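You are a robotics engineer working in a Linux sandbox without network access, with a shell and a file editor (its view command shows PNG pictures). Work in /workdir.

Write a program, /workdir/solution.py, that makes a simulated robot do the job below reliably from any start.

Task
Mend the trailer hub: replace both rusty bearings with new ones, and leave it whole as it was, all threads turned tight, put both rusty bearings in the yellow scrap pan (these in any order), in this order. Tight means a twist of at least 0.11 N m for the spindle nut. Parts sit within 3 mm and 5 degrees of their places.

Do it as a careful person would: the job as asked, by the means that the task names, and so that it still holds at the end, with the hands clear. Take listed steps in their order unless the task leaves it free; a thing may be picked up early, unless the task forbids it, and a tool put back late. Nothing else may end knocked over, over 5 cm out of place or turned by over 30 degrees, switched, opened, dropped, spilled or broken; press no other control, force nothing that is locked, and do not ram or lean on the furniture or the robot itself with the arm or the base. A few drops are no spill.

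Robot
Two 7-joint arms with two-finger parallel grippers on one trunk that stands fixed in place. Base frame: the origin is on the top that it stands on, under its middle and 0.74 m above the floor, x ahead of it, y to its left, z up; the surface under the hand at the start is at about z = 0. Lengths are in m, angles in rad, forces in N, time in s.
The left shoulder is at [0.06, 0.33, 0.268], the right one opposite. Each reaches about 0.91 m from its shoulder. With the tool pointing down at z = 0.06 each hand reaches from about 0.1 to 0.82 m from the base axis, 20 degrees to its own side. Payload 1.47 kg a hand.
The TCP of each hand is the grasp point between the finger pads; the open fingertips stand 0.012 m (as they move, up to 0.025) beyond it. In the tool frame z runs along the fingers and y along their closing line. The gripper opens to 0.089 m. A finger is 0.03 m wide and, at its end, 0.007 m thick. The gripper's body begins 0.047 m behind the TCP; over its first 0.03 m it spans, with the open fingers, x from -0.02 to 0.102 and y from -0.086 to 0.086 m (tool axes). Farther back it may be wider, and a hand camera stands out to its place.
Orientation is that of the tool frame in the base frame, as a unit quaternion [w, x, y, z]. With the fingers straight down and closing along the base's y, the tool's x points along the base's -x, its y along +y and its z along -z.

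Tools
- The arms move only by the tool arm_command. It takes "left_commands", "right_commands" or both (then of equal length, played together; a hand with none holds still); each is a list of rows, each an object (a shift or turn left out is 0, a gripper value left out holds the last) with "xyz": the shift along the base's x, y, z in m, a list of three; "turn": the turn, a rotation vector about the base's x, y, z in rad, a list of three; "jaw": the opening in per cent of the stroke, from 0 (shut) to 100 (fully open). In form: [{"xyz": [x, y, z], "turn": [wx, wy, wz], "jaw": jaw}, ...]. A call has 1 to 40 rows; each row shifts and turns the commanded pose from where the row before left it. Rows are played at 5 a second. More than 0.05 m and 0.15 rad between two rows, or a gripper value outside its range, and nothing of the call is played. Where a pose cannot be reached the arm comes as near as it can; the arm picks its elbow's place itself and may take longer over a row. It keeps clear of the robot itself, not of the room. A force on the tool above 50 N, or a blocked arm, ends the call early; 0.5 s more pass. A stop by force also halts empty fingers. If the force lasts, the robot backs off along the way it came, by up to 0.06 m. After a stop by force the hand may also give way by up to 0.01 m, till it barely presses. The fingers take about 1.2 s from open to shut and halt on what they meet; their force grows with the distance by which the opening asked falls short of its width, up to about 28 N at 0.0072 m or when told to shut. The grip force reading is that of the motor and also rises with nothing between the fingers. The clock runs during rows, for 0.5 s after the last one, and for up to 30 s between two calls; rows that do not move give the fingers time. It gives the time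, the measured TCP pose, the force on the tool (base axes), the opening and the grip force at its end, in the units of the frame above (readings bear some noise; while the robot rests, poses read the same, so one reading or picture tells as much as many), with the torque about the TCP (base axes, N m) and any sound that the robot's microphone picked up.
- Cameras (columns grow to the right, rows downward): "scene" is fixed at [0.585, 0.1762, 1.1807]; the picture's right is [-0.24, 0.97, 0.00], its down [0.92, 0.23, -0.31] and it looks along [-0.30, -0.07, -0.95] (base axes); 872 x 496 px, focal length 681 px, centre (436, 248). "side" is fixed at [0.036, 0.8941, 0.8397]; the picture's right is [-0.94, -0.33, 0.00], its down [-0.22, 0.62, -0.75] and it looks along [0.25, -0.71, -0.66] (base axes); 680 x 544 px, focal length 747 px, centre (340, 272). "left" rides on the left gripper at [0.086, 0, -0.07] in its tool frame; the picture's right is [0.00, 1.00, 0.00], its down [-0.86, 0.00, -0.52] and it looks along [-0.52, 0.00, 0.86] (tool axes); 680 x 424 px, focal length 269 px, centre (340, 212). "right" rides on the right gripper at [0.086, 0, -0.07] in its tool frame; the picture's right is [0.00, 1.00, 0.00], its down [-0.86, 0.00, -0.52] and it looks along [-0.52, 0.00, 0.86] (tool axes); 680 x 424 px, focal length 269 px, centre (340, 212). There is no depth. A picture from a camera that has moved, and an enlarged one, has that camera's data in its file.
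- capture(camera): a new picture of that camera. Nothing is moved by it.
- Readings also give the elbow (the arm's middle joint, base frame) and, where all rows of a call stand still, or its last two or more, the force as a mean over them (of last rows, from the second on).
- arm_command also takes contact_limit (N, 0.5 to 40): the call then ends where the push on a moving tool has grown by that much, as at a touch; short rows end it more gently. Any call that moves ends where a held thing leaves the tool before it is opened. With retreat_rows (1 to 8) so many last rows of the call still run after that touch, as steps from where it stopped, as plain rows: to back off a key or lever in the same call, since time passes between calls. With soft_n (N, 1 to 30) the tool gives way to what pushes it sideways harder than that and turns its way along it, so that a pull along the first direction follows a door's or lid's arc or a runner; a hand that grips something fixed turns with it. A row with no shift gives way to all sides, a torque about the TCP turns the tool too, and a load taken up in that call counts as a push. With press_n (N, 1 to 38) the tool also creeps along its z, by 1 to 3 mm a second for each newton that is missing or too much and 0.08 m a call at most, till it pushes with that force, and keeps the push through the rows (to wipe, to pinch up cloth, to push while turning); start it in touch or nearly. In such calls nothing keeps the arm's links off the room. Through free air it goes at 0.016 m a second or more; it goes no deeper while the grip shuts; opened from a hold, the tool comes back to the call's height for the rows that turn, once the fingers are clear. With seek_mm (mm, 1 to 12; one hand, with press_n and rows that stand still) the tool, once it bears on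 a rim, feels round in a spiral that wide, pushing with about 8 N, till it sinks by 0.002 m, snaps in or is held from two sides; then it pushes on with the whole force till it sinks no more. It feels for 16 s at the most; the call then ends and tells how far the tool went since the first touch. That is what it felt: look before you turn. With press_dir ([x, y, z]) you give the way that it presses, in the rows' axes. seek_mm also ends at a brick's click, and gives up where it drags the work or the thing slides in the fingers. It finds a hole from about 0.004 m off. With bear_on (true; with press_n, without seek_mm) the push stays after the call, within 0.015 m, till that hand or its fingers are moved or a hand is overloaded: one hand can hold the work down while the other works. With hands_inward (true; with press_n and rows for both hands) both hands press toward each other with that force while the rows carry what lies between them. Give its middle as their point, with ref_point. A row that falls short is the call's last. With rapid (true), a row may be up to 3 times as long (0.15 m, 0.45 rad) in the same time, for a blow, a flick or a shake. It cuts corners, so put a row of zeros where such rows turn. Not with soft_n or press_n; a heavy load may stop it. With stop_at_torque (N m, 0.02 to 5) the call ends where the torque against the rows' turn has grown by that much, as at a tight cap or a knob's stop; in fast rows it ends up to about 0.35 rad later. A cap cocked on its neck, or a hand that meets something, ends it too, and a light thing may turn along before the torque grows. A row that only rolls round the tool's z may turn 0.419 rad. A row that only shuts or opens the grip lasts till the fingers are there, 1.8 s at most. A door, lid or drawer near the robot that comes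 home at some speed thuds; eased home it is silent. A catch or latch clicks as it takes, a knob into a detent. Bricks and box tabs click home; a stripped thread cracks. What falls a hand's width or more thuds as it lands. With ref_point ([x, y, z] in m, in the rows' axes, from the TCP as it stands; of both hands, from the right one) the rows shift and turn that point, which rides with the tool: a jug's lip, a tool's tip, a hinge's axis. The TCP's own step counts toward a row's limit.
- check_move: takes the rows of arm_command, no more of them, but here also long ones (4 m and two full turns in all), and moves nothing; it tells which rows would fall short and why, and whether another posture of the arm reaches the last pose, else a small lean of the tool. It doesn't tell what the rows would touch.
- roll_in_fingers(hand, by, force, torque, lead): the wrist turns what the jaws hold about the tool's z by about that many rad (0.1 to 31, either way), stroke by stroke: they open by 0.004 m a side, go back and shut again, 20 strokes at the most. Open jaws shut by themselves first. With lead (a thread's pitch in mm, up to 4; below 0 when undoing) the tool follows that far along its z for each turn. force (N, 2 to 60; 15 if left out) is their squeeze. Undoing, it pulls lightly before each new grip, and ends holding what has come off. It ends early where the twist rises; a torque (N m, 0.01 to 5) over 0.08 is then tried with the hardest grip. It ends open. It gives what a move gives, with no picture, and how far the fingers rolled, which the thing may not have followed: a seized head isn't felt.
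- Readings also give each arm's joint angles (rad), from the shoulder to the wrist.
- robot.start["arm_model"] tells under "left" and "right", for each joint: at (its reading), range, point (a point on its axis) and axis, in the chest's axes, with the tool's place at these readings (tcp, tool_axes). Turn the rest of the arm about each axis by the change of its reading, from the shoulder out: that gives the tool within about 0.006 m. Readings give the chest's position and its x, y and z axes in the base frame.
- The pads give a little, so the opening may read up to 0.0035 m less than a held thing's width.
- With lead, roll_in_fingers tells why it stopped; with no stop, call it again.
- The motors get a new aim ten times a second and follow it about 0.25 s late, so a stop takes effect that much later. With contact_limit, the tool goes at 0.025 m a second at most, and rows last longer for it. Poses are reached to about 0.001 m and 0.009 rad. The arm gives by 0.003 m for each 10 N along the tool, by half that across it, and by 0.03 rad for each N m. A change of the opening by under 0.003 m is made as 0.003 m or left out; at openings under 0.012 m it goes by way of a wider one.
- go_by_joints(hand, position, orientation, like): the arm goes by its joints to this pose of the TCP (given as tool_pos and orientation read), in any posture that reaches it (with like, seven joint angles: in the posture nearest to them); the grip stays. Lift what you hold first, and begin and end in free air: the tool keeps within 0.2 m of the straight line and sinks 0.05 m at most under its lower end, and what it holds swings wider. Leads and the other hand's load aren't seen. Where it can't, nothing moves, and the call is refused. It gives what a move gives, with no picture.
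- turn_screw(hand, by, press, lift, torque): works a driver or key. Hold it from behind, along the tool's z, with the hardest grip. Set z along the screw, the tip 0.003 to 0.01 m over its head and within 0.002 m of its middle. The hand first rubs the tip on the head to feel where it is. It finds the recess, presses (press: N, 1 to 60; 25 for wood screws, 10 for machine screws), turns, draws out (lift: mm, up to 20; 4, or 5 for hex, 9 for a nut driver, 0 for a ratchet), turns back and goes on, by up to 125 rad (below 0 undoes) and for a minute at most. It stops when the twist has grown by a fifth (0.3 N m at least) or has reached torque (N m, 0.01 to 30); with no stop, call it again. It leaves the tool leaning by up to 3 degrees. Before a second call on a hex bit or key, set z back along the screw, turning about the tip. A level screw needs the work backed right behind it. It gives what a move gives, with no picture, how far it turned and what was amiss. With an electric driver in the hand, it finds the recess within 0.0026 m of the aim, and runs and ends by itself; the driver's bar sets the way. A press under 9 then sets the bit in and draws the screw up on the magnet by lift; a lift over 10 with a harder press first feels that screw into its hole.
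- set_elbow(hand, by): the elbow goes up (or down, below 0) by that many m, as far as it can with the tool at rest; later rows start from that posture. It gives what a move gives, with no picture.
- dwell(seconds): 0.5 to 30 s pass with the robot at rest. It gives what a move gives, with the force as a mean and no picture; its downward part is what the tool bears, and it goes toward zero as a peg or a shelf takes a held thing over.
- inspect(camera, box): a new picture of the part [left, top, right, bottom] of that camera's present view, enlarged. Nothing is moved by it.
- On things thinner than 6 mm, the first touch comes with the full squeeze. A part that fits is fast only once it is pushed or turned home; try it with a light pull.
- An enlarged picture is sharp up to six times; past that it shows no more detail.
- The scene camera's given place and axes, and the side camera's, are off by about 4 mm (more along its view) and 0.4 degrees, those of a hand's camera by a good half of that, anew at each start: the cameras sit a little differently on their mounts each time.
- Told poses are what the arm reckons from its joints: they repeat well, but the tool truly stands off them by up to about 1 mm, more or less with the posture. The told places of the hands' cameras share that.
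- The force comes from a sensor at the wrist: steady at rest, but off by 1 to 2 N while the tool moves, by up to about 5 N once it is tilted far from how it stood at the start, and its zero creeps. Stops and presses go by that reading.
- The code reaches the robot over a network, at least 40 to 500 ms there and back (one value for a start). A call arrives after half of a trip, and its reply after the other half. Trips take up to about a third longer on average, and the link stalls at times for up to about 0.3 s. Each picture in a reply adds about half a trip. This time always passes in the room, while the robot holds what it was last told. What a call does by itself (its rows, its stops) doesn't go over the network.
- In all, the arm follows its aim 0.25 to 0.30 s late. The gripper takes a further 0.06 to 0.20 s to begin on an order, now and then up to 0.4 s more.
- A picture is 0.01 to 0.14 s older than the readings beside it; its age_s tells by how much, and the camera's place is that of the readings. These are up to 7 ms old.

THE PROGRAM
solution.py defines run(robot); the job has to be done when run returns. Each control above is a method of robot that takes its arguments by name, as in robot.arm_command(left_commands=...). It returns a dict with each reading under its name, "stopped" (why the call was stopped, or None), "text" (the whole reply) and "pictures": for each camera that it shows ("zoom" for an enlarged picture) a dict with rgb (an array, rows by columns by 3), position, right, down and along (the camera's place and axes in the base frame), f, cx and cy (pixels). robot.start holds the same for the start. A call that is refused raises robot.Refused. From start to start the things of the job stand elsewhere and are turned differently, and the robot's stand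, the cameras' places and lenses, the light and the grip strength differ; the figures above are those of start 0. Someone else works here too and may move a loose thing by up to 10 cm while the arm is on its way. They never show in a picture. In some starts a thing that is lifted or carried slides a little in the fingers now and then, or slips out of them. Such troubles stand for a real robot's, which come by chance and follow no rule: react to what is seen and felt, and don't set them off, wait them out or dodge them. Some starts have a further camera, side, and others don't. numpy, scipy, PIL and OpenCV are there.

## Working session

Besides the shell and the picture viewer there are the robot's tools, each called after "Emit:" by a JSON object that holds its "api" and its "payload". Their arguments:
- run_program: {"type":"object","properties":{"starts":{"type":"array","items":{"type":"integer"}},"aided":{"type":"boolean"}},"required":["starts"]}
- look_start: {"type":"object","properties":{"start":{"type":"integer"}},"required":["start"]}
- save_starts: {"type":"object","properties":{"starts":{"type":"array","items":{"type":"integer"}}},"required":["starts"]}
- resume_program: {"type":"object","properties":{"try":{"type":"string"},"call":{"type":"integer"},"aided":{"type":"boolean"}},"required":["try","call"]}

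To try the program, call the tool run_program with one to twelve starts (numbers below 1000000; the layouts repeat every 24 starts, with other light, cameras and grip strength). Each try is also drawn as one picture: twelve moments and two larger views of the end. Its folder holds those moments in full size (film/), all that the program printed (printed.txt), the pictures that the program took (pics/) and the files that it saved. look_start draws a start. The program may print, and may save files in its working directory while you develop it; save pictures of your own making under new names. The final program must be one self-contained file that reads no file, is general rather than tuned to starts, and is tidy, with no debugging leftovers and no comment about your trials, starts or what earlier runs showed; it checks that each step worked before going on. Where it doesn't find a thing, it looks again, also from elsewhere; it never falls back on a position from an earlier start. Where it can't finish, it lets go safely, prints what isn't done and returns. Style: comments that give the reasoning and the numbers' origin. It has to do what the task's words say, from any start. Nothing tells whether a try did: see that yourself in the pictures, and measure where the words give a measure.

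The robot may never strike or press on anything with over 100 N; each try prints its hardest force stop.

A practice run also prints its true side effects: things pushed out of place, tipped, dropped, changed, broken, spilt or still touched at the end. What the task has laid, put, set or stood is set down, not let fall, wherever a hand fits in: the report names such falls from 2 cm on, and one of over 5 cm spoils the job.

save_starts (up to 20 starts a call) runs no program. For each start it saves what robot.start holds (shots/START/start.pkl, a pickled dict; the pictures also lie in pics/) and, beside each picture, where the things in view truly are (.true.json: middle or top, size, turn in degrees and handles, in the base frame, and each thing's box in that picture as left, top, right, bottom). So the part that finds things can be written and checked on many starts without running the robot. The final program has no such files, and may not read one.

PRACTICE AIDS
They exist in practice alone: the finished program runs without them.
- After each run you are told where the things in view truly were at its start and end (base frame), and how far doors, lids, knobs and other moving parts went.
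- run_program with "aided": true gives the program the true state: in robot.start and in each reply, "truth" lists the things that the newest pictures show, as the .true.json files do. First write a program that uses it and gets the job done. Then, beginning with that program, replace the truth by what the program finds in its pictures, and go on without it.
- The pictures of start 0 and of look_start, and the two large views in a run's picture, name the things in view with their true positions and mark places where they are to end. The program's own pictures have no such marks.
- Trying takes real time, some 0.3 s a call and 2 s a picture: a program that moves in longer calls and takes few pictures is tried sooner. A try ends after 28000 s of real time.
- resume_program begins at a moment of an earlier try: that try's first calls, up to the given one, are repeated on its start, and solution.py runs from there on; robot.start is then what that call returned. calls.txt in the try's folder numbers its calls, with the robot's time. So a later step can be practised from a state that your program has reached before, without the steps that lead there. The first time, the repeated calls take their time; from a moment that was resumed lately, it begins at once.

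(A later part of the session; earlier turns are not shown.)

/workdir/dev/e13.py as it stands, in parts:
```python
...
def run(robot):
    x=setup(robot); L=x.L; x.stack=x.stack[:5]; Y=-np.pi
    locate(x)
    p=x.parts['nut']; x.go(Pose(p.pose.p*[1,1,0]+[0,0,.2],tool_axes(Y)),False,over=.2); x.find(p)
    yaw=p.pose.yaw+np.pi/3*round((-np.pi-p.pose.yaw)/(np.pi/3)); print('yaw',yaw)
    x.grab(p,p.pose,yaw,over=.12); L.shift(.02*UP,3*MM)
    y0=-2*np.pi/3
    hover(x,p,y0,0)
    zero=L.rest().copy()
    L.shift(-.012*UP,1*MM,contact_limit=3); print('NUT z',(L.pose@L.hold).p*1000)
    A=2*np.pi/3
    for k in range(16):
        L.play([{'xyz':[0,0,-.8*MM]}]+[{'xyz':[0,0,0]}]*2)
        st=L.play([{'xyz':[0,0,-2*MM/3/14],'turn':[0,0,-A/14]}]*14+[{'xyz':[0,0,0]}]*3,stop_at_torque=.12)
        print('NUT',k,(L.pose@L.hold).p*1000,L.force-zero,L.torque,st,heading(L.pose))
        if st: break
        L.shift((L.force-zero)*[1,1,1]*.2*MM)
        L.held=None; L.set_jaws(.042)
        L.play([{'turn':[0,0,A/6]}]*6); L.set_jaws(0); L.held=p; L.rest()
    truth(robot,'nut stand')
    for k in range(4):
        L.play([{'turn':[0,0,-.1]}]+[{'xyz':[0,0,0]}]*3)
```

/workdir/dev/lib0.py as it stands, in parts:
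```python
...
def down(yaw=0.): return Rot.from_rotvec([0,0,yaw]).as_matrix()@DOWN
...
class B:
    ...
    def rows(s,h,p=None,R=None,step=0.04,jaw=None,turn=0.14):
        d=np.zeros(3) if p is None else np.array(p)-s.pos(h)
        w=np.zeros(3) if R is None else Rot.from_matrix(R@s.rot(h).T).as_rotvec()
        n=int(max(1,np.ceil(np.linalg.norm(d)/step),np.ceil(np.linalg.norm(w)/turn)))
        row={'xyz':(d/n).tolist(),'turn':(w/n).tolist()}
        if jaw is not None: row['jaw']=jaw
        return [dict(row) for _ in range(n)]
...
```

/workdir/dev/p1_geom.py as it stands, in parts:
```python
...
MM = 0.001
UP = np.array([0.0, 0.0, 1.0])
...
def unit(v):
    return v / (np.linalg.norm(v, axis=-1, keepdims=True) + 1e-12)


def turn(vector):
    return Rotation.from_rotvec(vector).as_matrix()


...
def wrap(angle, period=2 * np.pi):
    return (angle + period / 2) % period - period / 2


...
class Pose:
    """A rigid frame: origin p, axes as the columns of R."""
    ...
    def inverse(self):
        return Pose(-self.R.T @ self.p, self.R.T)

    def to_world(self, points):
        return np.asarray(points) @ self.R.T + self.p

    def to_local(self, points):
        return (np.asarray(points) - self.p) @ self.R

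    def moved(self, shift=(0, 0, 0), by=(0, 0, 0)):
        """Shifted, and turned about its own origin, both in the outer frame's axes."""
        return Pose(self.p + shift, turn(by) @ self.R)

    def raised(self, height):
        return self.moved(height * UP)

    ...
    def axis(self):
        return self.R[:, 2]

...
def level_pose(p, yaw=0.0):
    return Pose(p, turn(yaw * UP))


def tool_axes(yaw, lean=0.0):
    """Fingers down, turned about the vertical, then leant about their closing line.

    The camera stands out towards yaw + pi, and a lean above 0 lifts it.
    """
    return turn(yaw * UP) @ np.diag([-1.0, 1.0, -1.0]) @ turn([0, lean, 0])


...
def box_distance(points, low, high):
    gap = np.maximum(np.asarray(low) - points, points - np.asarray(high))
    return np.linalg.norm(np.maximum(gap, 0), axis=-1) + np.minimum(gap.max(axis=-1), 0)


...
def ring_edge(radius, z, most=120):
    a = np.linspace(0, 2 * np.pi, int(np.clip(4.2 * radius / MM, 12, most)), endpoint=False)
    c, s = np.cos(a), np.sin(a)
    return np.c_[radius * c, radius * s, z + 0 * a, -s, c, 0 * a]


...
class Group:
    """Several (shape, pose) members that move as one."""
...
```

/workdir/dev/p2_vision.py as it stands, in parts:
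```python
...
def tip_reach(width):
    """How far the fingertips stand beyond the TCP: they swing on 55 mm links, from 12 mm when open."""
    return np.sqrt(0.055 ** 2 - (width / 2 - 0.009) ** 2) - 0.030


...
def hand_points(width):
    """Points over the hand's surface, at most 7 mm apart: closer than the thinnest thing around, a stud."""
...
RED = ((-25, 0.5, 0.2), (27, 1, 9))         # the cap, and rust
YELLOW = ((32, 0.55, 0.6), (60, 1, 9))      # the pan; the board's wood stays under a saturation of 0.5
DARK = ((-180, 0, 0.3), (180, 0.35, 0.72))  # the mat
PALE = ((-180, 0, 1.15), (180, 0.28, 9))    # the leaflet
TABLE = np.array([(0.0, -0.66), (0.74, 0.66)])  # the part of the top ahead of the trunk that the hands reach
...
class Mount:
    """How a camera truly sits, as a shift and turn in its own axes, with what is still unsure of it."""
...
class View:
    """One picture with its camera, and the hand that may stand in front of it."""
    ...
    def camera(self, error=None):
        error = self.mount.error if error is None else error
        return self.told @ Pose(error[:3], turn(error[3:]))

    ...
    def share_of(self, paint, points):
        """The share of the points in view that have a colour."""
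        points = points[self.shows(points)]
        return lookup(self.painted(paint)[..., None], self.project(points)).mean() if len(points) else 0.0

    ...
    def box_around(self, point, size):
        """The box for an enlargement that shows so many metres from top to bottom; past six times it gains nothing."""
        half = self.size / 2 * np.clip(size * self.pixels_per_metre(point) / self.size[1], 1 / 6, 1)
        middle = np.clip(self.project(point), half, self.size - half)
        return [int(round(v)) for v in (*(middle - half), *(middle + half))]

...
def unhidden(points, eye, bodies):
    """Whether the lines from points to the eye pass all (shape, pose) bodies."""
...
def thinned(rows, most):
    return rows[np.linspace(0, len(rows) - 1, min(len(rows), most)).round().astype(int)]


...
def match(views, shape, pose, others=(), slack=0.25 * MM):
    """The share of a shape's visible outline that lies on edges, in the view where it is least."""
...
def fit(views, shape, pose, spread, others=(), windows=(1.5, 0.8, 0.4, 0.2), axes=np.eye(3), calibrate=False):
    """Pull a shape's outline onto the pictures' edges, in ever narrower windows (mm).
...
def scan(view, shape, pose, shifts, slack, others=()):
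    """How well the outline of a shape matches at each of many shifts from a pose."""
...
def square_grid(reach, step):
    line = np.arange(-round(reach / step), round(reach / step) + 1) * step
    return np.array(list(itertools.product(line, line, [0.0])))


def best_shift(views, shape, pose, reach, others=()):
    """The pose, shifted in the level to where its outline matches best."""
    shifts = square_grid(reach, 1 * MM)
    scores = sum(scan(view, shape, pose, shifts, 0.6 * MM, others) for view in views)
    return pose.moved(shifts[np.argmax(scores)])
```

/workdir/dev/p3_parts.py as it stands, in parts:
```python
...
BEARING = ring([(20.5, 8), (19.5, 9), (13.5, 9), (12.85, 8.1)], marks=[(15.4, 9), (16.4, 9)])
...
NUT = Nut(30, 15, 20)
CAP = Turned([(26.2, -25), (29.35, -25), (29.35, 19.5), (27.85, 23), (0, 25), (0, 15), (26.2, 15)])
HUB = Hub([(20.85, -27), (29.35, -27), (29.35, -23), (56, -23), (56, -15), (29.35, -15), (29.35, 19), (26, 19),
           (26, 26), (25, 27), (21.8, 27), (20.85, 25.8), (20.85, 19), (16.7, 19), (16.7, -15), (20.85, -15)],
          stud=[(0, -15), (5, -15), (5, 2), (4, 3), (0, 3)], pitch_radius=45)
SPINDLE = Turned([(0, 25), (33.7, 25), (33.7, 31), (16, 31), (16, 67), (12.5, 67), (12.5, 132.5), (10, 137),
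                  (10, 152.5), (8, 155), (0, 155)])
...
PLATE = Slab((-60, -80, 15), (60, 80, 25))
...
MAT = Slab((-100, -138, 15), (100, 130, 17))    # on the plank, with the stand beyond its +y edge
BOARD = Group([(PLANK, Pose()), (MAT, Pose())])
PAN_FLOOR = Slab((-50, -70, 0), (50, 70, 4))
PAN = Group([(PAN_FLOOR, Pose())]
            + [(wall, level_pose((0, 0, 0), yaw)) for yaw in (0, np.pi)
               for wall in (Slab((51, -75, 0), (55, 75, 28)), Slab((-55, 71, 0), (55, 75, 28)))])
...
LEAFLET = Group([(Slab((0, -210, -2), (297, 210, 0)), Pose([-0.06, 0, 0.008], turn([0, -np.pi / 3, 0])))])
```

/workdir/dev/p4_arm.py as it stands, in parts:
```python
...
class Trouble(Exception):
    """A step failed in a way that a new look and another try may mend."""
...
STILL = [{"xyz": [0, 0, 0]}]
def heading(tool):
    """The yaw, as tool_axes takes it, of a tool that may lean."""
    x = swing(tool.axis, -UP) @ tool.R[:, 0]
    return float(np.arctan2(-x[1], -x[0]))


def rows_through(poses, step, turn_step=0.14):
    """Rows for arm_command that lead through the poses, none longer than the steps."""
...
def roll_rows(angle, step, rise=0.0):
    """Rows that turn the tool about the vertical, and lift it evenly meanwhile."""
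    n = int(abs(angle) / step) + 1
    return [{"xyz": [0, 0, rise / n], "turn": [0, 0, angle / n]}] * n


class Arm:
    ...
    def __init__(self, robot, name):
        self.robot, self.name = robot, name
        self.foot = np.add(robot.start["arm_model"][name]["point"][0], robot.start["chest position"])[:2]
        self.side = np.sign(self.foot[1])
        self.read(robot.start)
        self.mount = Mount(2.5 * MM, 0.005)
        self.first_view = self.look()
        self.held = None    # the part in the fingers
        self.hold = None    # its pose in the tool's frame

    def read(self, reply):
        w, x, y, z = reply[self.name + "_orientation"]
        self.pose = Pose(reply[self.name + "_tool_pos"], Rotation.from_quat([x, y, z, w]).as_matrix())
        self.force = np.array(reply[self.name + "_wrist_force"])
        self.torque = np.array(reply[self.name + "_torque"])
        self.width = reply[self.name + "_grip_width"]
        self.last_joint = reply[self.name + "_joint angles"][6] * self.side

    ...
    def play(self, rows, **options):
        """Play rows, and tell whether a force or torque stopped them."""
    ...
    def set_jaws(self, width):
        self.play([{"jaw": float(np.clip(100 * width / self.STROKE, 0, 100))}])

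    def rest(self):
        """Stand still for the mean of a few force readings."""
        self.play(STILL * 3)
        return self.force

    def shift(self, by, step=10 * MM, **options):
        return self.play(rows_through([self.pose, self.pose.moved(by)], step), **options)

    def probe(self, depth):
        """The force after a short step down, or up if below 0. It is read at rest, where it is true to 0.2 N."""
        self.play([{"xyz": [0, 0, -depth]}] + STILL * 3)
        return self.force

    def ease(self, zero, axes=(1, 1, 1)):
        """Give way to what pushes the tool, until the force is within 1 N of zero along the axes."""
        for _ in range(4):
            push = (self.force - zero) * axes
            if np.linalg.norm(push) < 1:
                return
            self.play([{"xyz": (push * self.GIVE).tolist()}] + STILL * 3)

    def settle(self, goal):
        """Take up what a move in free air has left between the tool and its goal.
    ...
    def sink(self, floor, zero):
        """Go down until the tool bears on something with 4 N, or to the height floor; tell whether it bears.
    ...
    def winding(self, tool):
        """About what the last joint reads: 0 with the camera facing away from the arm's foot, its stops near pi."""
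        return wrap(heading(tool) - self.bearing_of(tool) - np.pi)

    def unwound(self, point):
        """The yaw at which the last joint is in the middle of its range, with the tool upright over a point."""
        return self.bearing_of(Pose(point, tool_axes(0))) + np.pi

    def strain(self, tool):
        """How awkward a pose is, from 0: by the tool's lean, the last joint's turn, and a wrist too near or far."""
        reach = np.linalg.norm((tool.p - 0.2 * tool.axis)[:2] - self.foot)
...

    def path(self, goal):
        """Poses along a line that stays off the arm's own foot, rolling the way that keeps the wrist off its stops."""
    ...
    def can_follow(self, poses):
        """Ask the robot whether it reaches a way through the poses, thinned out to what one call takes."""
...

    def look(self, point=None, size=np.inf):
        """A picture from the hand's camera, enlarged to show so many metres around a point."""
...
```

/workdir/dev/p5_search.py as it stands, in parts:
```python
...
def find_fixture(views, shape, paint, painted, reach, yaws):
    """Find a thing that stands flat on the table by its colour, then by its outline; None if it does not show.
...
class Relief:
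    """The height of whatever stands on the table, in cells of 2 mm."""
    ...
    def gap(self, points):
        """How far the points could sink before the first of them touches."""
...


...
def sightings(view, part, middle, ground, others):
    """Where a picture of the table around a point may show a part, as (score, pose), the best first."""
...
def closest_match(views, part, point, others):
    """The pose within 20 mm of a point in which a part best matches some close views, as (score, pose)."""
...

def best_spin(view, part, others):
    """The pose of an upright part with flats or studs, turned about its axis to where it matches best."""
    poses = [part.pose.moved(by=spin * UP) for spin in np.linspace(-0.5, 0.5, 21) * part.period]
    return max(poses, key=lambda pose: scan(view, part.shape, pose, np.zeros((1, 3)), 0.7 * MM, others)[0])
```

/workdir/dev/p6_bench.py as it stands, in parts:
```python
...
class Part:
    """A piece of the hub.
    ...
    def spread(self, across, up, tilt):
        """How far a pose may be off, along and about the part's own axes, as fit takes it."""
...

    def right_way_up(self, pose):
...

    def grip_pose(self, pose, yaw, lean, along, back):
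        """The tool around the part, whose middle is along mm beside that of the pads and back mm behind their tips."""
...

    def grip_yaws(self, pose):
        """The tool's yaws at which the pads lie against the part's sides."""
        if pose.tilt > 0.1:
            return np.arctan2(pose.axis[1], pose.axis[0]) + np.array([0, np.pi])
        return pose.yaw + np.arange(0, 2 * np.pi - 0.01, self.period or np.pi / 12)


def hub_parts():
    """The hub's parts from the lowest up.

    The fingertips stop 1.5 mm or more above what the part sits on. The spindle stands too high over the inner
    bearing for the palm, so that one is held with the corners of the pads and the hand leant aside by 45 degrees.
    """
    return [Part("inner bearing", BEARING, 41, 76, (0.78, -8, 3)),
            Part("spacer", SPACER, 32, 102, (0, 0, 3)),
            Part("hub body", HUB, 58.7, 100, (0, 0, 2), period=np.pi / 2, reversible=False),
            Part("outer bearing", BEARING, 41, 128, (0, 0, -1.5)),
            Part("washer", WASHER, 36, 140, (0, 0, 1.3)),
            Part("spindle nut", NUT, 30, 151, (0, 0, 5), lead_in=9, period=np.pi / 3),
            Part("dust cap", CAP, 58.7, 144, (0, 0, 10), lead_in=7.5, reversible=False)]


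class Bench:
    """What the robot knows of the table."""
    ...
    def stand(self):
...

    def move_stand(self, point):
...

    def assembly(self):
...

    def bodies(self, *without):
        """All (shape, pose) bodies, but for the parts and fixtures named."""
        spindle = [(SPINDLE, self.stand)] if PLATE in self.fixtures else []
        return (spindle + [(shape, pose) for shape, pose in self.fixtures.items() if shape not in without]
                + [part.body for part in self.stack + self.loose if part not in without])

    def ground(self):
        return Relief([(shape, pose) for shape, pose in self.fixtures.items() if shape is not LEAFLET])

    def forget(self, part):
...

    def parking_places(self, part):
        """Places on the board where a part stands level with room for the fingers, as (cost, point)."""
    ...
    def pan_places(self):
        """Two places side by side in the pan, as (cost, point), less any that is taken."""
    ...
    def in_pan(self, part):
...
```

```bash
cd /workdir && python3 - <<'E'
s=open('dev/p5_search.py').read()
s=s[:s.index('def best_spin')]+'''def seating(view, part, stand, others):
    """How a part best matches on the spindle, by its height in its lead-in and its turn, as (score, pose)."""
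    heights = np.arange(0, part.lead_in + 0.1 * MM, 0.5 * MM)[:, None] * UP
    tries = []
    for spin in np.linspace(-0.5, 0.5, 31) * part.period if part.period else [0.0]:
        pose = level_pose(stand.p + part.seat * UP, part.pose.yaw + spin)
        scores = scan(view, part.shape, pose.moved(heights[-1]), heights - heights[-1], 0.5 * MM, others)
        tries.append((scores.max(), pose.moved(heights[np.argmax(scores)])))
    return max(tries, key=lambda t: t[0])
'''
open('dev/p5_search.py','w').write(s)
s=open('dev/p6_bench.py').read()
s=s.replace('''        spindle = [(SPINDLE, self.stand)] if PLATE in self.fixtures else []
''','''        spindle = [(SPINDLE, self.stand)] if PLATE in self.fixtures and SPINDLE not in without else []
''')
s=s.replace('''    def ground(self):
        return Relief([(shape, pose) for shape, pose in self.fixtures.items() if shape is not LEAFLET])
''','''    def relief(self, margin, *without):
        """The relief with a margin around everything, and 15 mm more around the leaflet, seen from afar only."""
        relief = Relief(self.bodies(LEAFLET, *without), margin)
        if LEAFLET in self.fixtures:
            leaflet = Relief([(LEAFLET, self.fixtures[LEAFLET])], margin + 15 * MM)
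            relief.heights = np.maximum(relief.heights, leaflet.heights)
        return relief

    def ground(self):
        return Relief([(shape, pose) for shape, pose in self.fixtures.items() if shape is not LEAFLET])
''')
s=s.replace('''    def grip_yaws(self, pose):''','''    def uprighting(self, hold):
        """The tool's lean that stands the held part up as far as the wrist allows, and the tilt that is left."""
        lean = np.arctan2(hold.axis[0], -hold.axis[2])
        lean = 0.2 + wrap(lean - 0.2, np.pi if self.reversible else 2 * np.pi)
        return np.clip(lean, -0.4, 0.8), abs(lean - np.clip(lean, -0.4, 0.8))

    def grip_yaws(self, pose):''')
open('dev/p6_bench.py','w').write(s)
E
cat > dev/p7_look.py <<'E'


# ---------------------------------------------------------------- moving about and looking

class Surveyor:
    """Moves the arms, one at a time, and keeps the bench up to date by looking."""

    def __init__(self, robot):
        self.robot, self.bench = robot, Bench()
        self.arms = [Arm(robot, "left"), Arm(robot, "right")]
        self.scene = View(robot.start["pictures"]["scene"], Mount(4 * MM, 0.007))
        self.fitter = None    # the arm that works on the hub

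    def route(self, arm, goal):
        """Poses to a goal: straight up, in one hump over whatever is in the way, and straight down."""
        relief, cloud, poses = self.bench.relief(15 * MM), arm.cloud(), arm.path(goal)
        clearance = (20 if arm.held else 35) * MM
        least = [pose.p[2] + max(clearance - relief.gap(pose.to_world(cloud)), 0) for pose in poses]
        least = maximum_filter1d(least, 3)
        heights = np.minimum(np.maximum.accumulate(least), np.maximum.accumulate(least[::-1])[::-1])
        return [pose.raised(z - pose.p[2]) for pose, z in zip(poses, heights)] + [goal]

    def travel(self, arm, goal):
        """Follow the route, halting at its two corners, which the lagging arm would otherwise cut."""
        poses = self.route(arm, goal)
        legs = ([arm.pose, poses[0]], 15 * MM), (poses[:-1], 25 * MM), (poses[-2:], 15 * MM)
        if arm.play([row for leg, step in legs for row in rows_through(leg, step) + STILL]):
            raise Trouble(f"the {arm.name} arm met something on its way")

    def park(self, *arms):
        """Take arms out to their sides, clear of the work and of the fixed camera's view."""
        for arm in arms:
            goal = Pose([0.42, 0.6 * arm.side, 0.4], tool_axes(np.pi))
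            if np.linalg.norm(arm.pose.p - goal.p) > 0.02:
                self.travel(arm, goal)

    def make_way(self, arm):
        self.park(*[other for other in self.arms if other is not arm])

    def go(self, arm, goal):
        self.make_way(arm)
        self.travel(arm, goal)

    def nearest_arm(self, point):
        return min(self.arms, key=lambda arm: np.linalg.norm(point[:2] - arm.foot))

    def choose(self, arms, options, fits=lambda tool: True):
        """The (arm, tool) that costs least, among options (cost, tool) that fit and are in reach; None if none is."""
        ranked = []
        for arm in arms:
            # Changing arms takes a while, so one that is parked has to be clearly the better one.
            parked = abs(arm.pose.p[1]) > 0.55 and arm.pose.p[2] > 0.35
            costed = sorted(((cost + arm.strain(tool) + 0.5 * parked, tool) for cost, tool in options),
                            key=lambda option: option[0])
            fitting = list(itertools.islice((option for option in costed if fits(option[1])), 30))
            # Neighbours in the ranking are much alike, so after the best few only every fourth is tried.
            ranked += [(fitting[0][0], arm, fitting[:3] + fitting[5::4])] if fitting else []
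        for _, arm, fitting in sorted(ranked, key=lambda entry: entry[0]):
            self.make_way(arm)
            for cost, tool in fitting:
                if arm.can_follow(self.route(arm, tool)):
                    log("  CHOSE", arm.name, tool.p, "yaw", round(heading(tool), 2), "tilt", round(np.pi - tool.tilt, 2), "cost", round(cost, 2))  #DBG
                    return arm, tool
        return None

    def look_at(self, point, size, arms, distance=0.08, besides=None):
        """Bring a hand's camera to a point and take a picture, as (arm, view); besides is a view to differ from."""
        relief, cloud, bodies = self.bench.relief(15 * MM), hand_points(Arm.STROKE), self.bench.bodies()
        options = []
        for yaw, lean in itertools.product(np.arange(12) * np.pi / 6, (0, 0.4, -0.3)):
            tool = Pose(point - distance * tool_axes(yaw, lean)[:, 2], tool_axes(yaw, lean))
            lift = max(30 * MM - relief.gap(tool.to_world(cloud)), 0)
            eye = tool.raised(lift).to_world(Arm.EYE)
            hidden = not unhidden(point[None] + 12 * MM * UP, eye, bodies)[0]
            if besides is None or unit(eye - point) @ unit(besides.camera().p - point) < np.cos(0.65):
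                options.append((20 * lift + 3 * hidden, tool.raised(lift)))
        choice = self.choose(arms, options)
        if choice is None:
            raise Trouble("no hand gets a view of a place")
        self.go(*choice)
        return choice[0], choice[0].look(point, size)

    def overviews(self):
        """Sets of wide pictures of the table, each set from other places."""
        for x, y, z in ((0.40, 0.22, 0.42), (0.34, 0.08, 0.45), (0.46, 0.36, 0.45)):
            views = []
            for arm in [arm for arm in self.arms if arm.held] or self.arms:
                self.go(arm, Pose([x, y * arm.side, z], tool_axes(np.pi, 0.25)))
                views.append(arm.look())
            yield views
            self.park(*self.arms)
            yield [View(self.robot.capture(camera="scene")["pictures"]["scene"], self.scene.mount)]

    def find_fixtures(self, *wanted):
        """Find fixtures anywhere on the table, to some 7 mm. Only the leaflet may be missing."""
        capped = Group([(PLATE, Pose()), (SPINDLE, Pose()), (HUB, Pose(0.1 * UP)), (CAP, Pose(0.144 * UP))])
        signs = {PLATE: (capped, RED, ring_edge(0.02, 0.169)[:, :3], 0.03, np.arange(0, np.pi, 0.17)),
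                 PAN: (PAN, YELLOW, PAN_FLOOR.surface, 0.03, np.arange(0, np.pi, 0.17)),
                 BOARD: (BOARD, DARK, MAT.surface, 0.06, np.arange(0, np.pi, 0.035)),
                 LEAFLET: (LEAFLET, PALE, LEAFLET.surface, 0.12, np.arange(-1, 1, 0.07))}
        missing = list(wanted)
        for views in self.overviews():
            for fixture in list(missing):
                pose = find_fixture(views, *signs[fixture])
                if pose is not None:
                    log("FIXTURE", [k for k, v in globals().items() if v is fixture][0], pose.p, round(pose.yaw, 3))  #DBG
                    self.bench.fixtures[fixture] = pose
                    missing.remove(fixture)
            if not missing:
                return
        if missing != [LEAFLET]:
            raise Trouble("the stand, the board or the pan is not to be seen")

    def calibrate(self, arm, shape, pose, point, size):
        """Find how a hand's camera truly sits, and with it a shape's pose, by looking at the shape from three sides."""
        views = []
        for yaw in arm.unwound(point) + np.array([-1.5, 0, 1.5]):
            tool = Pose(point + 0.08 * UP, tool_axes(yaw))
            self.go(arm, tool.raised(max(30 * MM - self.bench.relief(15 * MM).gap(tool.to_world(arm.cloud())), 0)))
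            views.append(arm.look(point, size))
        pose = best_shift(views, shape, pose, 20 * MM, slack=2.5 * MM)
        before = arm.mount.error, arm.mount.covariance
        pose = fit(views, shape, pose, [5 * MM, 5 * MM, 0.3 * MM, 0.002, 0.002, 0.1],
                   windows=(4, 2.5, 1.5, 0.8, 0.4, 0.2), calibrate=True)
        log("CALIBRATED", arm.name, pose.p * 1000, round(pose.yaw, 3), arm.mount.error * 1000, match(views, shape, pose, slack=0.5 * MM))  #DBG
        if match(views, shape, pose, slack=0.5 * MM) < 0.2:
            arm.mount.error, arm.mount.covariance = before
            raise Trouble(f"the {arm.name} camera does not show what the wide pictures showed")
        return pose

    def survey(self, parts):
        """Find the stand, the board, the pan and the leaflet, and calibrate both hands' cameras."""
        bench = self.bench
        self.park(*self.arms)
        self.find_fixtures(PLATE, BOARD, PAN, LEAFLET)
        if bench.fixtures[BOARD].to_local(bench.stand.p)[1] < 0:
            bench.fixtures[BOARD] = bench.fixtures[BOARD].moved(by=np.pi * UP)
        for part in parts:
            part.pose = level_pose(bench.stand.p + part.seat * UP, bench.fixtures[PLATE].yaw)
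        bench.stack = list(parts)
        self.fitter = self.nearest_arm(bench.stand.p)
        for arm in sorted(self.arms, key=lambda arm: arm is self.fitter):
            if arm is self.fitter:
                pose = self.calibrate(arm, bench.assembly(), bench.stand, bench.stand.p + 0.135 * UP, 0.11)
                bench.move_stand(pose.p)
            else:
                board = bench.fixtures[BOARD]
                pose = self.calibrate(arm, BOARD, board, board.to_world([0, MAT.low[1], MAT.high[2]]), np.inf)
                bench.fixtures[BOARD] = level_pose(pose.p * [1, 1, 0], pose.yaw)

    def locate_stand(self):
        """Measure where the spindle is, as the stand slides under some 5 N, and how the parts sit on it."""
        bench, arm = self.bench, self.fitter
        top = max([SPINDLE.top] + [part.pose.p[2] + part.shape.top for part in bench.stack])
        self.go(arm, Pose(bench.stand.p + (top + 0.045) * UP, tool_axes(arm.unwound(bench.stand.p))))
        view = arm.look(bench.stand.p + 0.125 * UP, 0.1)
        bench.move_stand(best_shift([view], bench.assembly(), bench.stand, 10 * MM).p)
        for part in bench.stack:
            if part.period or part.lead_in:
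                score, pose = seating(view, part, bench.stand, bench.bodies(part))
                part.pose = pose if score > 0.2 else part.pose
        pose = fit([view], bench.assembly(), bench.stand, [2 * MM, 2 * MM, 0.3 * MM, 0.003, 0.003, 0])
        log("STAND", pose.to_world(0.14 * UP)[:2] * 1000, round(match([view], bench.assembly(), pose), 2), [(p.name, round(p.pose.p[2] * 1000, 1), round(p.pose.yaw, 2), round(match([view], *p.body, bench.bodies(p), 0.5 * MM), 2)) for p in bench.stack[-2:]])  #DBG
        if match([view], bench.assembly(), pose) < 0.15:
            raise Trouble("the spindle does not look as it should")
        bench.move_stand(pose.to_world(0.14 * UP))
        return view

    def locate_pan(self, arm):
        """Measure where the pan is, and look for it all over the table if it has been moved."""
        for _ in range(2):
            pan = self.bench.fixtures[PAN]
            view = self.look_at(pan.p, 0.22, [arm], distance=0.14)[1]
            others = [(arm.held.shape, arm.load)] if arm.held else []
            pose = fit([view], PAN, best_shift([view], PAN, pan, 15 * MM, others, 1.5 * MM),
                       [3 * MM, 3 * MM, 0, 0, 0, 0.1], others, windows=(3, 1.5, 0.8))
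            log("PAN", pose.p * 1000, round(pose.yaw, 3), match([view], PAN, pose, others, 1 * MM))  #DBG
            if match([view], PAN, pose, others, 1 * MM) > 0.3:
                self.move_pan(pose)
                return
            self.find_fixtures(PAN)
        raise Trouble("the pan is not where it seemed to be")

    def move_pan(self, pose):
        self.bench.fixtures[PAN] = pose

    def confirm(self, arm, part):
        """Look from where the hand is whether a loose part lies where it should, and correct its pose."""
        view, others = arm.look(part.pose.p, 2 * part.shape.radius + 0.03), self.bench.bodies(part)
        pose = best_shift([view], part.shape, part.pose, 10 * MM, others)
        pose = fit([view], part.shape, pose, [2 * MM, 2 * MM, 0.3 * MM, 0, 0, 0.1 if part.period else 0], others)
        score = match([view], part.shape, pose, others, 0.5 * MM)
        log("CONFIRM", part.name, pose.p * 1000, (pose.p - part.pose.p) * 1000, round(score, 2))  #DBG
        if score < 0.3:
            self.bench.forget(part)
            raise Trouble(f"the {part.name} is not where it was")
        part.pose = pose

    def examine(self, part, point):
        """Look at a place from two sides, and tell whether a part lies there; if so it is known from then on."""
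        bench, size = self.bench, 2 * part.shape.radius + 0.06
        arm, first = self.look_at(point, size, self.arms)
        views = [first, self.look_at(point, size, [arm], besides=first)[1]]
        score, pose = closest_match(views, part, point, bench.bodies())
        pose = part.right_way_up(pose)
        rust = np.mean([view.share_of(RED, pose.to_world(ring_edge(17 * MM, 9 * MM)[:, :3])) for view in views])
        log("EXAMINED", part.name, point * 1000, pose.p * 1000, "tilt", round(pose.tilt, 3), "score", round(score, 2), "rust", round(rust, 2))  #DBG
        if score < 0.35 or any(np.linalg.norm(pose.p - other.pose.p) < 0.02 for other in bench.loose):
            return False
        if part.shape is BEARING and (rust > 0.3) != part.name.startswith("rusty"):
            return False
        # The lowest step on the table, the mat's edge, tilts a part by 0.05 rad; less than that is the fit's noise.
        part.pose = level_pose(pose.p, pose.yaw) if pose.tilt < 0.04 else pose
        bench.loose.append(part)
        return True

    def search(self, part):
        """Look for a part all over the table, from where it was last: by the fixed camera, then by the hands'."""
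        bench = self.bench
        last = (part.pose or bench.fixtures[BOARD]).p * [1, 1, 0]
        tiles = [tile for tile in last + square_grid(1.2, 0.24) if box_distance(tile[:2], *TABLE) < 0.1]
        tiles.sort(key=lambda tile: np.linalg.norm(tile - last))
        tried = []
        for by_hand, tile in itertools.product((False, True), tiles):
            tile = np.r_[np.clip(tile[:2], *TABLE), 0.02]
            try:
                if by_hand:
                    view = self.look_at(tile, 0.32, self.arms, distance=0.25)[1]
                else:
                    self.park(*self.arms)
                    reply = self.robot.inspect(camera="scene", box=self.scene.box_around(tile, 0.32))
                    view = View(reply["pictures"]["zoom"], self.scene.mount)
                for score, pose in sightings(view, part, tile, bench.ground(), bench.bodies()):
                    log("  SIGHTING", part.name, by_hand, pose.p * 1000, round(pose.tilt, 2), round(score, 2))  #DBG
                    known = tried + [other.pose.p for other in bench.loose]
                    if score > (0.25 if by_hand else 0.45) and all(np.linalg.norm(pose.p - p) > 0.02 for p in known):
                        tried.append(pose.p)
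                        if self.examine(part, pose.p):
                            return
            except Trouble:
                continue    # a tile out of the hands' reach
        raise Trouble(f"the {part.name} is not to be found")
E
cat > dev/p8_job.py <<'E'


# ---------------------------------------------------------------- handling parts

class Handler(Surveyor):
    """Picks parts up and puts them down."""

    def grips(self, part, pose, styles):
        return [part.grip_pose(pose, yaw, *style) for yaw in part.grip_yaws(pose) for style in styles]

    def any_grips(self, part):
        """Options for gripping a loose part: best a deep grip from which it can be stood upright on the table."""
        options = []
        corners = np.array([(x, 0, tip_reach(part.width)) for x in (-15 * MM, 15 * MM)])
        outline = thinned(part.shape.surface, 600)
        for lean, along, back in itertools.product((0, -0.4, 0.4, 0.78), (0, -6, 6, -11, 11), (12, 9, 6, 3, 1.3)):
            for tool in self.grips(part, part.pose, [(lean, along, back)]):
                hold = tool.inverse() @ part.pose
                final_lean, tilt = part.uprighting(hold)
                up = tool_axes(0, final_lean)[2]
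                drop = max((hold.to_world(outline) @ up).min() - (corners @ up).min() + 1 * MM, 0)
                options.append((3 * tilt + 0.08 * (12 - back) + 0.04 * abs(along) + 300 * drop, tool))
        return options

    def room_test(self, part):
        """A test of whether the hand has room around a part, shut on it and open, with 4 mm beside and 1 mm under it."""
        bench = self.bench
        own = [SPINDLE, *bench.stack] if part in bench.stack else []   # the grips on the spindle fit by design
        shut, wide = hand_points(part.width), hand_points(part.opening)
        around, with_part = bench.relief(4 * MM, part, *own), bench.relief(4 * MM, *own)
        return lambda tool: min(around.gap(tool.to_world(shut)), with_part.gap(tool.to_world(wide))) > 1 * MM

    def hovering(self, tool, part):
        """A pose raised until the fingertips are 8 mm above a part."""
        top = part.pose.to_world(part.shape.surface)[:, 2].max()
        return tool.raised(top + 8 * MM - tool.to_world(hand_points(part.opening))[:, 2].min())

    def take(self, part, arms, options):
        """Grip a part in the best of the ways given, and tell by which arm; None if there is no room or reach."""
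        choice = self.choose(arms, options, self.room_test(part))
        if choice is None:
            return None
        arm, tool = choice
        hold = tool.inverse() @ part.pose
        self.go(arm, self.hovering(tool, part).raised(15 * MM))
        arm.set_jaws(part.opening)
        if part in self.bench.loose:
            self.confirm(arm, part)
            tool = part.pose @ hold.inverse()
        self.come_to(arm, self.hovering(tool, part))
        if arm.shift(tool.p - arm.pose.p, 3 * MM, contact_limit=6):
            raise Trouble(f"the fingers met something beside the {part.name}")
        self.shut_on(arm, part)
        if part in self.bench.loose:
            self.bench.loose.remove(part)
        return arm

    def come_to(self, arm, goal):
        """The last few centimetres to a pose, guarded."""
        if arm.play(rows_through([arm.pose, goal], 5 * MM) + STILL, contact_limit=8):
            raise Trouble(f"the {arm.name} hand met something")
        arm.settle(goal)

    def shut_on(self, arm, part):
        """Shut the fingers, and let the hand follow if the part is not quite between them."""
        arm.zero = arm.rest()
        arm.set_jaws(0)
        arm.rest()
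        # The pads give by up to 3.5 mm, and the nut is 4.6 mm wider over its corners.
        if not -4.5 * MM < arm.width - part.width < 5 * MM:
            arm.set_jaws(part.opening)
            raise Trouble(f"the fingers did not shut on the {part.name}")
        arm.ease(arm.zero, (1, 1, 0))
        arm.held, arm.hold = part, arm.pose.inverse() @ part.pose
        arm.hold.p[1] = 0

    def let_go(self, arm):
        part, arm.held = arm.held, None
        arm.set_jaws(part.opening)
        rise = self.hovering(arm.pose, part).p[2] + 15 * MM - arm.pose.p[2]
        if arm.shift(rise * UP, 5 * MM, contact_limit=8):
            raise Trouble(f"the fingers catch on the {part.name}")

    def set_down(self, arm, places, wanted=lambda pose: True):
        """Stand the held part on the best of some places (cost, point) by touch, and see that it stays there."""
        part = arm.held
        lean = part.uprighting(arm.hold)[0]
        lowest = (arm.cloud() @ tool_axes(0, lean)[2]).min()
        options = []
        for (cost, point), yaw in itertools.product(places, heading(arm.pose) + np.arange(12) * np.pi / 6):
            R = tool_axes(yaw, lean)
            tool = Pose(np.r_[(point - R @ arm.hold.p)[:2], point[2] - lowest], R)
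            options.append((cost + np.linalg.norm(tool.p - arm.pose.p) + 0.1 * abs(wrap(yaw - heading(arm.pose))), tool))

        def standing(tool):
            load = tool @ arm.hold
            return level_pose(np.r_[load.p[:2], tool.p[2] + lowest - part.shape.foot], part.right_way_up(load).yaw)

        has_room = self.room_test(part)
        choice = self.choose([arm], options, lambda tool: has_room(tool.raised(1.1 * MM)) and wanted(standing(tool)))
        if choice is None:
            raise Trouble(f"there is no room to put the {part.name} down")
        tool = choice[1]
        self.go(arm, tool.raised(15 * MM))
        zero = arm.rest()
        if not arm.sink(tool.p[2] - 10 * MM, zero) or arm.pose.p[2] > tool.p[2] + 12 * MM:
            raise Trouble(f"the {part.name} does not come to stand where it should")
        arm.ease(zero + 1.5 * UP)
        part.pose = standing(Pose(np.r_[arm.pose.p[:2], tool.p[2]], arm.pose.R))
        self.bench.loose.append(part)
        self.let_go(arm)
        self.confirm(arm, part)

    def lay_aside(self, arm, taker, style=(0, 0, 3)):
        """Park the held part on the board, where another arm, or the same, can later take it in a given style."""
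        part = arm.held
        has_room = self.room_test(part)
        places = [(cost + taker.strain(Pose(point, tool_axes(taker.unwound(point)))), point)
                  for cost, point in self.bench.parking_places(part)]
        self.set_down(arm, places, lambda pose: any(taker.strain(tool) < 2 and has_room(tool)
                                                    for tool in self.grips(part, pose, [style])))

    def fetch(self, part, arm, style):
        """Get a loose part into a hand in a given style; one that lies askew or out of reach is first parked anew."""
        for _ in range(4):
            if part not in self.bench.loose:
                self.search(part)
            if part.pose.tilt < 0.01 and self.take(part, [arm], [(0, t) for t in self.grips(part, part.pose, [style])]):
                return
            helper = self.take(part, self.arms, self.any_grips(part))
            if helper is None:
                raise Trouble(f"no hand gets at the {part.name}")
            self.lay_aside(helper, arm, style)
        raise Trouble(f"the {part.name} does not come to lie flat")

    def check_hold(self, arm):
        """Measure how the part sits in the fingers: it can slide along the pads, but stays midway between them."""
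        part, pose = arm.held, arm.load
        view = arm.look(pose.p, 2.4 * part.shape.radius + 0.012)
        shifts = square_grid(8 * MM, 0.5 * MM)[:, [0, 2, 1]] @ arm.pose.R.T
        pose = pose.moved(shifts[np.argmax(scan(view, part.shape, pose, shifts, 0.6 * MM))])
        pose = fit([view], part.shape, pose, part.spread(2 * MM, 2 * MM, 0), windows=(1.2, 0.8, 0.4, 0.2), axes=pose.R)
        score = match([view], part.shape, pose)
        log("HOLD", part.name, ((arm.pose.inverse() @ pose).p - arm.hold.p) * 1000, round(score, 2), "tilts", [round(match([view], part.shape, fit([view], part.shape, pose.moved(by=t * arm.pose.R[:, 1]), part.spread(2 * MM, 2 * MM, 0), windows=(.8, .4, .2), axes=pose.R)), 2) for t in (-.16, -.08, -.04, .04, .08, .16)], "at", pose.p * 1000)  #DBG
        spy(self.robot, arm.name)  #DBG
        if score < 0.25:
            raise Trouble(f"the {part.name} has turned in the fingers")
        arm.hold = arm.pose.inverse() @ pose


# ---------------------------------------------------------------- the job

PITCH = 2 * MM / (2 * np.pi)    # the nut's travel per radian


class Mechanic(Handler):
    """Strips the hub, builds it up with the new bearings, and scraps the old ones."""

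    def __init__(self, robot):
        super().__init__(robot)
        self.old_stack = hub_parts("rusty")
        self.new_stack = [new if new.shape is BEARING else old for old, new in zip(self.old_stack, hub_parts("new"))]
        self.rusty = [part for part in self.old_stack if part.shape is BEARING]

    def steps(self):
        """The job in its order, as (what is to be done, how)."""
        yield "finding the hub, the board and the pan", lambda: self.survey(self.old_stack)
        for part in self.new_stack:
            if part.shape is BEARING:
                yield f"finding the {part.name}", functools.partial(self.search, part)
        for part in reversed(self.old_stack):
            yield f"taking the {part.name} off", functools.partial(self.strip, part)
        for part in self.new_stack:
            yield f"fitting the {part.name}", functools.partial(self.mount, part)
        for part in self.rusty:
            yield f"putting the {part.name} in the pan", functools.partial(self.scrap, part)
        yield "drawing the hands back", lambda: self.park(*self.arms)

    def next_taker(self, part):
        """Which arm will take a parked part next, and in which style."""
        if part in self.rusty:
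            return self.nearest_arm(self.bench.fixtures[PAN].p), (0, 0, 6)
        return self.fitter, part.grip

    def take_on_spindle(self, part):
        if not self.take(part, [self.fitter], [(0, tool) for tool in self.grips(part, part.pose, [part.grip])]):
            raise Trouble(f"the hand does not get at the {part.name}")

    def strip(self, part):
        bench, arm = self.bench, self.fitter
        if part not in bench.stack:
            if part not in bench.loose:
                self.search(part)
            return
        self.locate_stand()
        self.take_on_spindle(part)
        if part.shape is CAP:
            self.pull_cap(arm)
        if part.shape is NUT:
            self.unscrew(arm)
        self.lift_off(arm)
        self.lay_aside(arm, *self.next_taker(part))

    def lift_off(self, arm):
        """Draw the held part straight up off the spindle, giving way sideways where it rubs."""
        part = arm.held
        for _ in range(5):
            # The limit leaves room for the heaviest part's weight, the hub body's 4 N.
            if not arm.shift((SPINDLE.top + 8 * MM - part.shape.foot - arm.load.p[2]) * UP, 4 * MM, contact_limit=10):
                self.bench.stack.remove(part)
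                return
            arm.rest()
            arm.ease(arm.zero, (1, 1, 0))
        raise Trouble(f"the {part.name} sticks on the spindle")

    def pull_cap(self, arm):
        """Pull in short steps, so that the force grows by some 4 N at a time, until the cap gives."""
        start = arm.pose.p[2]
        for _ in range(16):
            pull = (arm.zero - arm.probe(-1.5 * MM))[2]
            log("PULL", round(pull, 1), round((arm.pose.p[2] - start) * 1000, 1))  #DBG
            if pull < 3 and arm.pose.p[2] - start > 4 * MM:
                return
            if pull > 44:
                break
        raise Trouble("the dust cap does not come off")

    def regrip_nut(self, arm, nut, winding, firmly):
        """Take the nut's flats anew with the last joint near an angle, firmly or with 1.5 mm of play like a spanner.

        A firm grip that is 0.5 mm off the axis drags the stand as it turns, so the free run is made with play.
        """
        arm.held = None
        arm.set_jaws(nut.opening)
        tool = min(self.grips(nut, nut.pose, [nut.grip]), key=lambda tool: abs(arm.winding(tool) - winding))
        arm.play(roll_rows(arm.winding(tool) - arm.winding(arm.pose), 0.35) + STILL)
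        arm.settle(tool)
        if firmly:
            self.shut_on(arm, nut)
        else:
            arm.set_jaws(nut.width + 1.5 * MM)

    def turn_nut(self, arm, nut, angle, step, limit):
        """Turn the nut, above 0 to undo it, following its thread; tell whether a torque over the limit stopped it."""
        before = arm.winding(arm.pose)
        stopped = arm.play(roll_rows(angle, step, PITCH * angle) + STILL * 3, stop_at_torque=limit)
        turned = angle + wrap(arm.winding(arm.pose) - before - angle) if not stopped else arm.winding(arm.pose) - before
        height = np.clip(nut.pose.p[2] + PITCH * turned, nut.seat, nut.seat + nut.lead_in)
        nut.pose = level_pose(np.r_[nut.pose.p[:2], height], nut.pose.yaw + turned)
        log("TURNED", round(turned, 2), round(height * 1000, 1), stopped, arm.force - arm.zero, arm.torque)  #DBG
        spy(self.robot, arm.name, "nut stand")  #DBG
        return stopped

    def on_thread(self, arm):
        """Try the firmly held nut with a light pull; on its thread 1.5 mm makes some 4 N."""
        pull = (arm.force - arm.probe(-1.5 * MM))[2]
        if pull > 2:
            arm.probe(1.5 * MM)
        return pull > 2

    def unscrew(self, arm):
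        nut = arm.held
        if nut.pose.p[2] < nut.seat + 1 * MM and self.turn_nut(arm, nut, np.pi / 3, 0.1, 1.0):
            raise Trouble("the spindle nut does not break loose")
        # The thread is 4.5 turns long, which makes nine strokes of half a turn.
        for _ in range(14):
            if nut.pose.p[2] > nut.seat + nut.lead_in - 2 * MM:
                if not arm.held:
                    self.regrip_nut(arm, nut, arm.winding(arm.pose), firmly=True)
                if not self.on_thread(arm):
                    return
            self.regrip_nut(arm, nut, -np.pi / 2, firmly=False)
            self.turn_nut(arm, nut, np.pi, 0.25, 0.3)
        raise Trouble("the spindle nut does not come off its thread")

    def screw_on(self, arm):
        nut = arm.held
        # The thread is started with a firm grip and a light push, a third of a turn at a time.
        for stroke in range(9):
            arm.ease(arm.zero)
            if stroke >= 2 and self.on_thread(arm):
                break
            self.regrip_nut(arm, nut, np.pi / 3, firmly=True)
            arm.probe(0.8 * MM)
            self.turn_nut(arm, nut, -2 * np.pi / 3, 0.15, 0.12)
        else:
            raise Trouble("the spindle nut does not take its thread")
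        for _ in range(14):
            self.regrip_nut(arm, nut, np.pi / 2, firmly=False)
            if self.turn_nut(arm, nut, -np.pi, 0.15, 0.08):
                break
        # The nut lags the open jaws by their play.
        nut.pose = nut.pose.moved(by=0.15 * UP)
        self.regrip_nut(arm, nut, 0.0, firmly=True)
        self.tighten(arm, nut)

    def tighten(self, arm, nut):
        """Creep up to a twist of 0.2 N m, read at rest: safely over the 0.11 asked, and about what the nut had."""
        zero = arm.torque[2]
        for _ in range(30):
            arm.play(roll_rows(-0.04, 0.04) + STILL * 3)
            log("TIGHTEN", round(arm.torque[2] - zero, 3), arm.force - arm.zero, round(heading(arm.pose), 3))  #DBG
            if abs(arm.torque[2] - zero) > 0.2:
                nut.pose = level_pose(np.r_[nut.pose.p[:2], nut.seat], arm.load.yaw)
                return
        raise Trouble("the spindle nut does not come tight")

    def press_cap(self, arm):
        cap = arm.held
        for _ in range(24):
            push = (arm.probe(1 * MM) - arm.zero)
            log("PRESS", push, round((arm.load.p[2] - cap.seat) * 1000, 1))  #DBG
            if push[2] > 40 or push[2] > 15 and arm.load.p[2] < cap.seat + 0.5 * MM:
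                break
        cap.pose = level_pose(np.r_[cap.pose.p[:2], cap.seat], cap.pose.yaw)
        arm.ease(arm.zero)

    def put_on(self, arm):
        """Carry the held part over the spindle and line it up, the hub body turned as it was."""
        bench, part = self.bench, arm.held
        above = bench.stand.p + (SPINDLE.top + (7 if part.shape is CAP else 0) * MM - part.shape.foot) * UP
        yaws = arm.load.yaw + np.arange(24) * np.pi / 12
        options = [(0, level_pose(above + 15 * MM * UP, yaw) @ arm.hold.inverse()) for yaw in yaws]
        relief, cloud = bench.relief(4 * MM, SPINDLE, *bench.stack), arm.cloud()
        sinking = above[2] + 15 * MM - part.seat
        choice = self.choose([arm], options, lambda tool: relief.gap(tool.to_world(cloud)) > sinking)
        if choice is None:
            raise Trouble("the hand does not get over the spindle")
        self.go(*choice)
        self.check_hold(arm)
        if part.grip[0]:
            # A leaning wrist stands a little differently off its told pose, so the spindle is measured anew.
            view, held = arm.look(bench.stand.p + 0.135 * UP, 0.085), [(part.shape, arm.load)]
            pose = fit([view], bench.assembly(), bench.stand, [1 * MM, 1 * MM, 0.3 * MM, 0.003, 0.003, 0], held)
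            above[:2] = pose.to_world(0.14 * UP)[:2]
        self.come_to(arm, level_pose(above + 4 * MM * UP, arm.load.yaw) @ arm.hold.inverse())

    def mount(self, part):
        bench, arm = self.bench, self.fitter
        self.locate_stand()
        if part in bench.stack:
            self.take_on_spindle(part)
        else:
            self.fetch(part, arm, part.grip)
            self.put_on(arm)
            arm.zero = arm.rest()
        height = part.seat + part.lead_in
        bears = arm.sink(arm.pose.p[2] - arm.load.p[2] + height - 4 * MM, arm.zero)
        log("SANK", part.name, bears, round((arm.load.p[2] - part.seat) * 1000, 1))  #DBG
        if not bears or arm.load.p[2] > height + 1.5 * MM:
            raise Trouble(f"the {part.name} does not go down to its seat")
        if part not in bench.stack:
            part.pose = level_pose(bench.stand.p + height * UP, arm.load.yaw)
            bench.stack.append(part)
        if part.shape is NUT:
            self.screw_on(arm)
        elif part.shape is CAP:
            self.press_cap(arm)
        else:
            arm.ease(arm.zero + 1.5 * UP)
        self.let_go(arm)
        view = self.locate_stand()
        if match([view], *part.body, bench.bodies(part), 0.5 * MM) < 0.25 or part.pose.p[2] > part.seat + 1.6 * MM:
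            raise Trouble(f"the {part.name} does not show on its seat")

    def scrap(self, part):
        arm, style = self.next_taker(part)
        if not self.bench.in_pan(part):
            self.fetch(part, arm, style)
            self.locate_pan(arm)
            self.set_down(arm, self.bench.pan_places())

    def recover(self, trouble):
        """Bring both hands to rest, open and empty, with whatever they held put down."""
        bench = self.bench
        for arm in self.arms:
            part = arm.held
            if part is None:
                continue
            if isinstance(trouble, Slipped):
                part.pose, arm.held = arm.load, None
                bench.forget(part)
                arm.set_jaws(part.opening)
                spy(self.robot, "scene")  #DBG
                if np.linalg.norm((part.pose.p - bench.stand.p)[:2]) < 0.03:
                    self.look_on_spindle(part)
            elif part in bench.stack:
                self.let_go(arm)
            else:
                self.lay_aside(arm, *self.next_taker(part))

    def look_on_spindle(self, part):
        """See whether a part that slipped over the spindle has dropped onto it."""
        bench = self.bench
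        view = self.locate_stand()
        score, pose = seating(view, part, bench.stand, bench.bodies())
        log("ON SPINDLE?", part.name, score)  #DBG
        if score > 0.35:
            part.pose = pose
            bench.stack.append(part)

    def attempt(self, step):
        """Run a step, each of which starts from whatever state it finds, until it works; the last trouble is raised."""
        trouble = None
        for _ in range(6):
            try:
                if trouble:
                    self.recover(trouble)
                return step()
            except (Trouble, self.robot.Refused) as caught:
                trouble = caught
                print(f"Trouble: {trouble}.")
                log("TROUBLE", trouble)  #DBG
                spy(self.robot, "scene")  #DBG
        raise trouble


def run(robot):
    mechanic = Mechanic(robot)
    steps = list(mechanic.steps())
    for index, (name, step) in enumerate(steps):
        try:
            log("STEP", name)  #DBG
            mechanic.attempt(step)
            spy(robot, "scene")  #DBG
        except (Trouble, robot.Refused):
            print("Not done:", "; ".join(name for name, _ in steps[index:]))
            return
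    print("The hub is mended and both rusty bearings are in the pan.")
E
python3 - <<'E'
s=open('/workdir/dev/p6_bench.py').read()
s=s.replace('def hub_parts():\n    """The hub\'s parts from the lowest up.','def hub_parts(kind):\n    """The hub\'s parts from the lowest up, with "rusty" or "new" bearings.')
s=s.replace('Part("inner bearing"','Part(f"{kind} inner bearing"').replace('Part("outer bearing"','Part(f"{kind} outer bearing"')
open('/workdir/dev/p6_bench.py','w').write(s)
s=open('/workdir/dev/p2_vision.py').read()
s=s.replace('''def best_shift(views, shape, pose, reach, others=()):
    """The pose, shifted in the level to where its outline matches best."""
    shifts = square_grid(reach, 1 * MM)
    scores = sum(scan(view, shape, pose, shifts, 0.6 * MM, others) for view in views)''','''def best_shift(views, shape, pose, reach, others=(), slack=0.6 * MM):
    """The pose, shifted in the level to where its outline matches best."""
    shifts = square_grid(reach, 1 * MM)
    scores = sum(scan(view, shape, pose, shifts, slack, others) for view in views)''')
open('/workdir/dev/p2_vision.py','w').write(s)
s=open('/workdir/dev/p4_arm.py').read()
s=s.replace("        self.hold = None    # its pose in the tool's frame\n","        self.hold = None    # its pose in the tool's frame\n        self.zero = self.force    # the force when the hand was last known to touch nothing\n")
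open('/workdir/dev/p4_arm.py','w').write(s)
E
cat > dev/dbg.py <<'E'


import time as _time
np.set_printoptions(precision=3, suppress=True, linewidth=200)
_LOG=open('trace.txt','w'); _SEEN={}
def log(*a): print(*a,file=_LOG,flush=True)
def trace(arm, reply, rows, options):
    extra=[l[:150] for l in reply['text'].split('\n') if not l.startswith(('left_','right_','time','chest','left joints','right joints'))]
    d=np.sum([r.get('xyz',[0,0,0]) for r in rows],0)*1000; w=np.sum([r.get('turn',[0,0,0]) for r in rows],0)
    log(f"    t{reply['time']:.0f} {arm.name[0]} n{len(rows)} d{np.round(d,1)} w{w[2]:.2f} {round(rows[0]['jaw']*.89,1) if 'jaw' in rows[0] else ''} {list(options.values()) or ''} -> {np.round(arm.pose.p*1000,1)} hd{heading(arm.pose):.2f} F{arm.force} T{arm.torque[2]} w{arm.width*1000:.1f} j7 {reply[arm.name+'_joint angles'][6]:.2f} el{reply[arm.name+'_elbow'][2]:.2f}", extra or '')
def spy(robot, cam, names=''):
    if 'truth' not in robot.start: return
    r=robot.capture(camera=cam); T=r.get('truth',[]); T=T['things'] if isinstance(T,dict) else T
    for t in T:
        k=(t['name'],tuple(t.get('centre',t.get('top'))),t.get('yaw'),t.get('tilt'))
        if k not in _SEEN and (not names or any(n in t['name'] for n in names.split())):
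            _SEEN[k]=1; log('      TRUTH',*k)
E
cat > dev/mk.sh <<'E'
#!/bin/bash
# usage: mk.sh [final] [extra pieces]
cd /workdir/dev
P="p1_geom.py p2_vision.py p3_parts.py p4_arm.py p5_search.py p6_bench.py p7_look.py p8_job.py"
if [ "$1" = final ]; then cat $P | grep -v '#DBG' > ../solution.py; else cat $P dbg.py "$@" > ../solution.py; fi
cd /tmp && python3 -m pyflakes /workdir/solution.py 2>/dev/null; python3 -c "import ast;ast.parse(open('/workdir/solution.py').read())"; wc -l /workdir/solution.py
E
dev/mk.sh; python3 -m pyflakes --version
```

```text
1682 /workdir/solution.py
python3.13: No module named pyflakes
```

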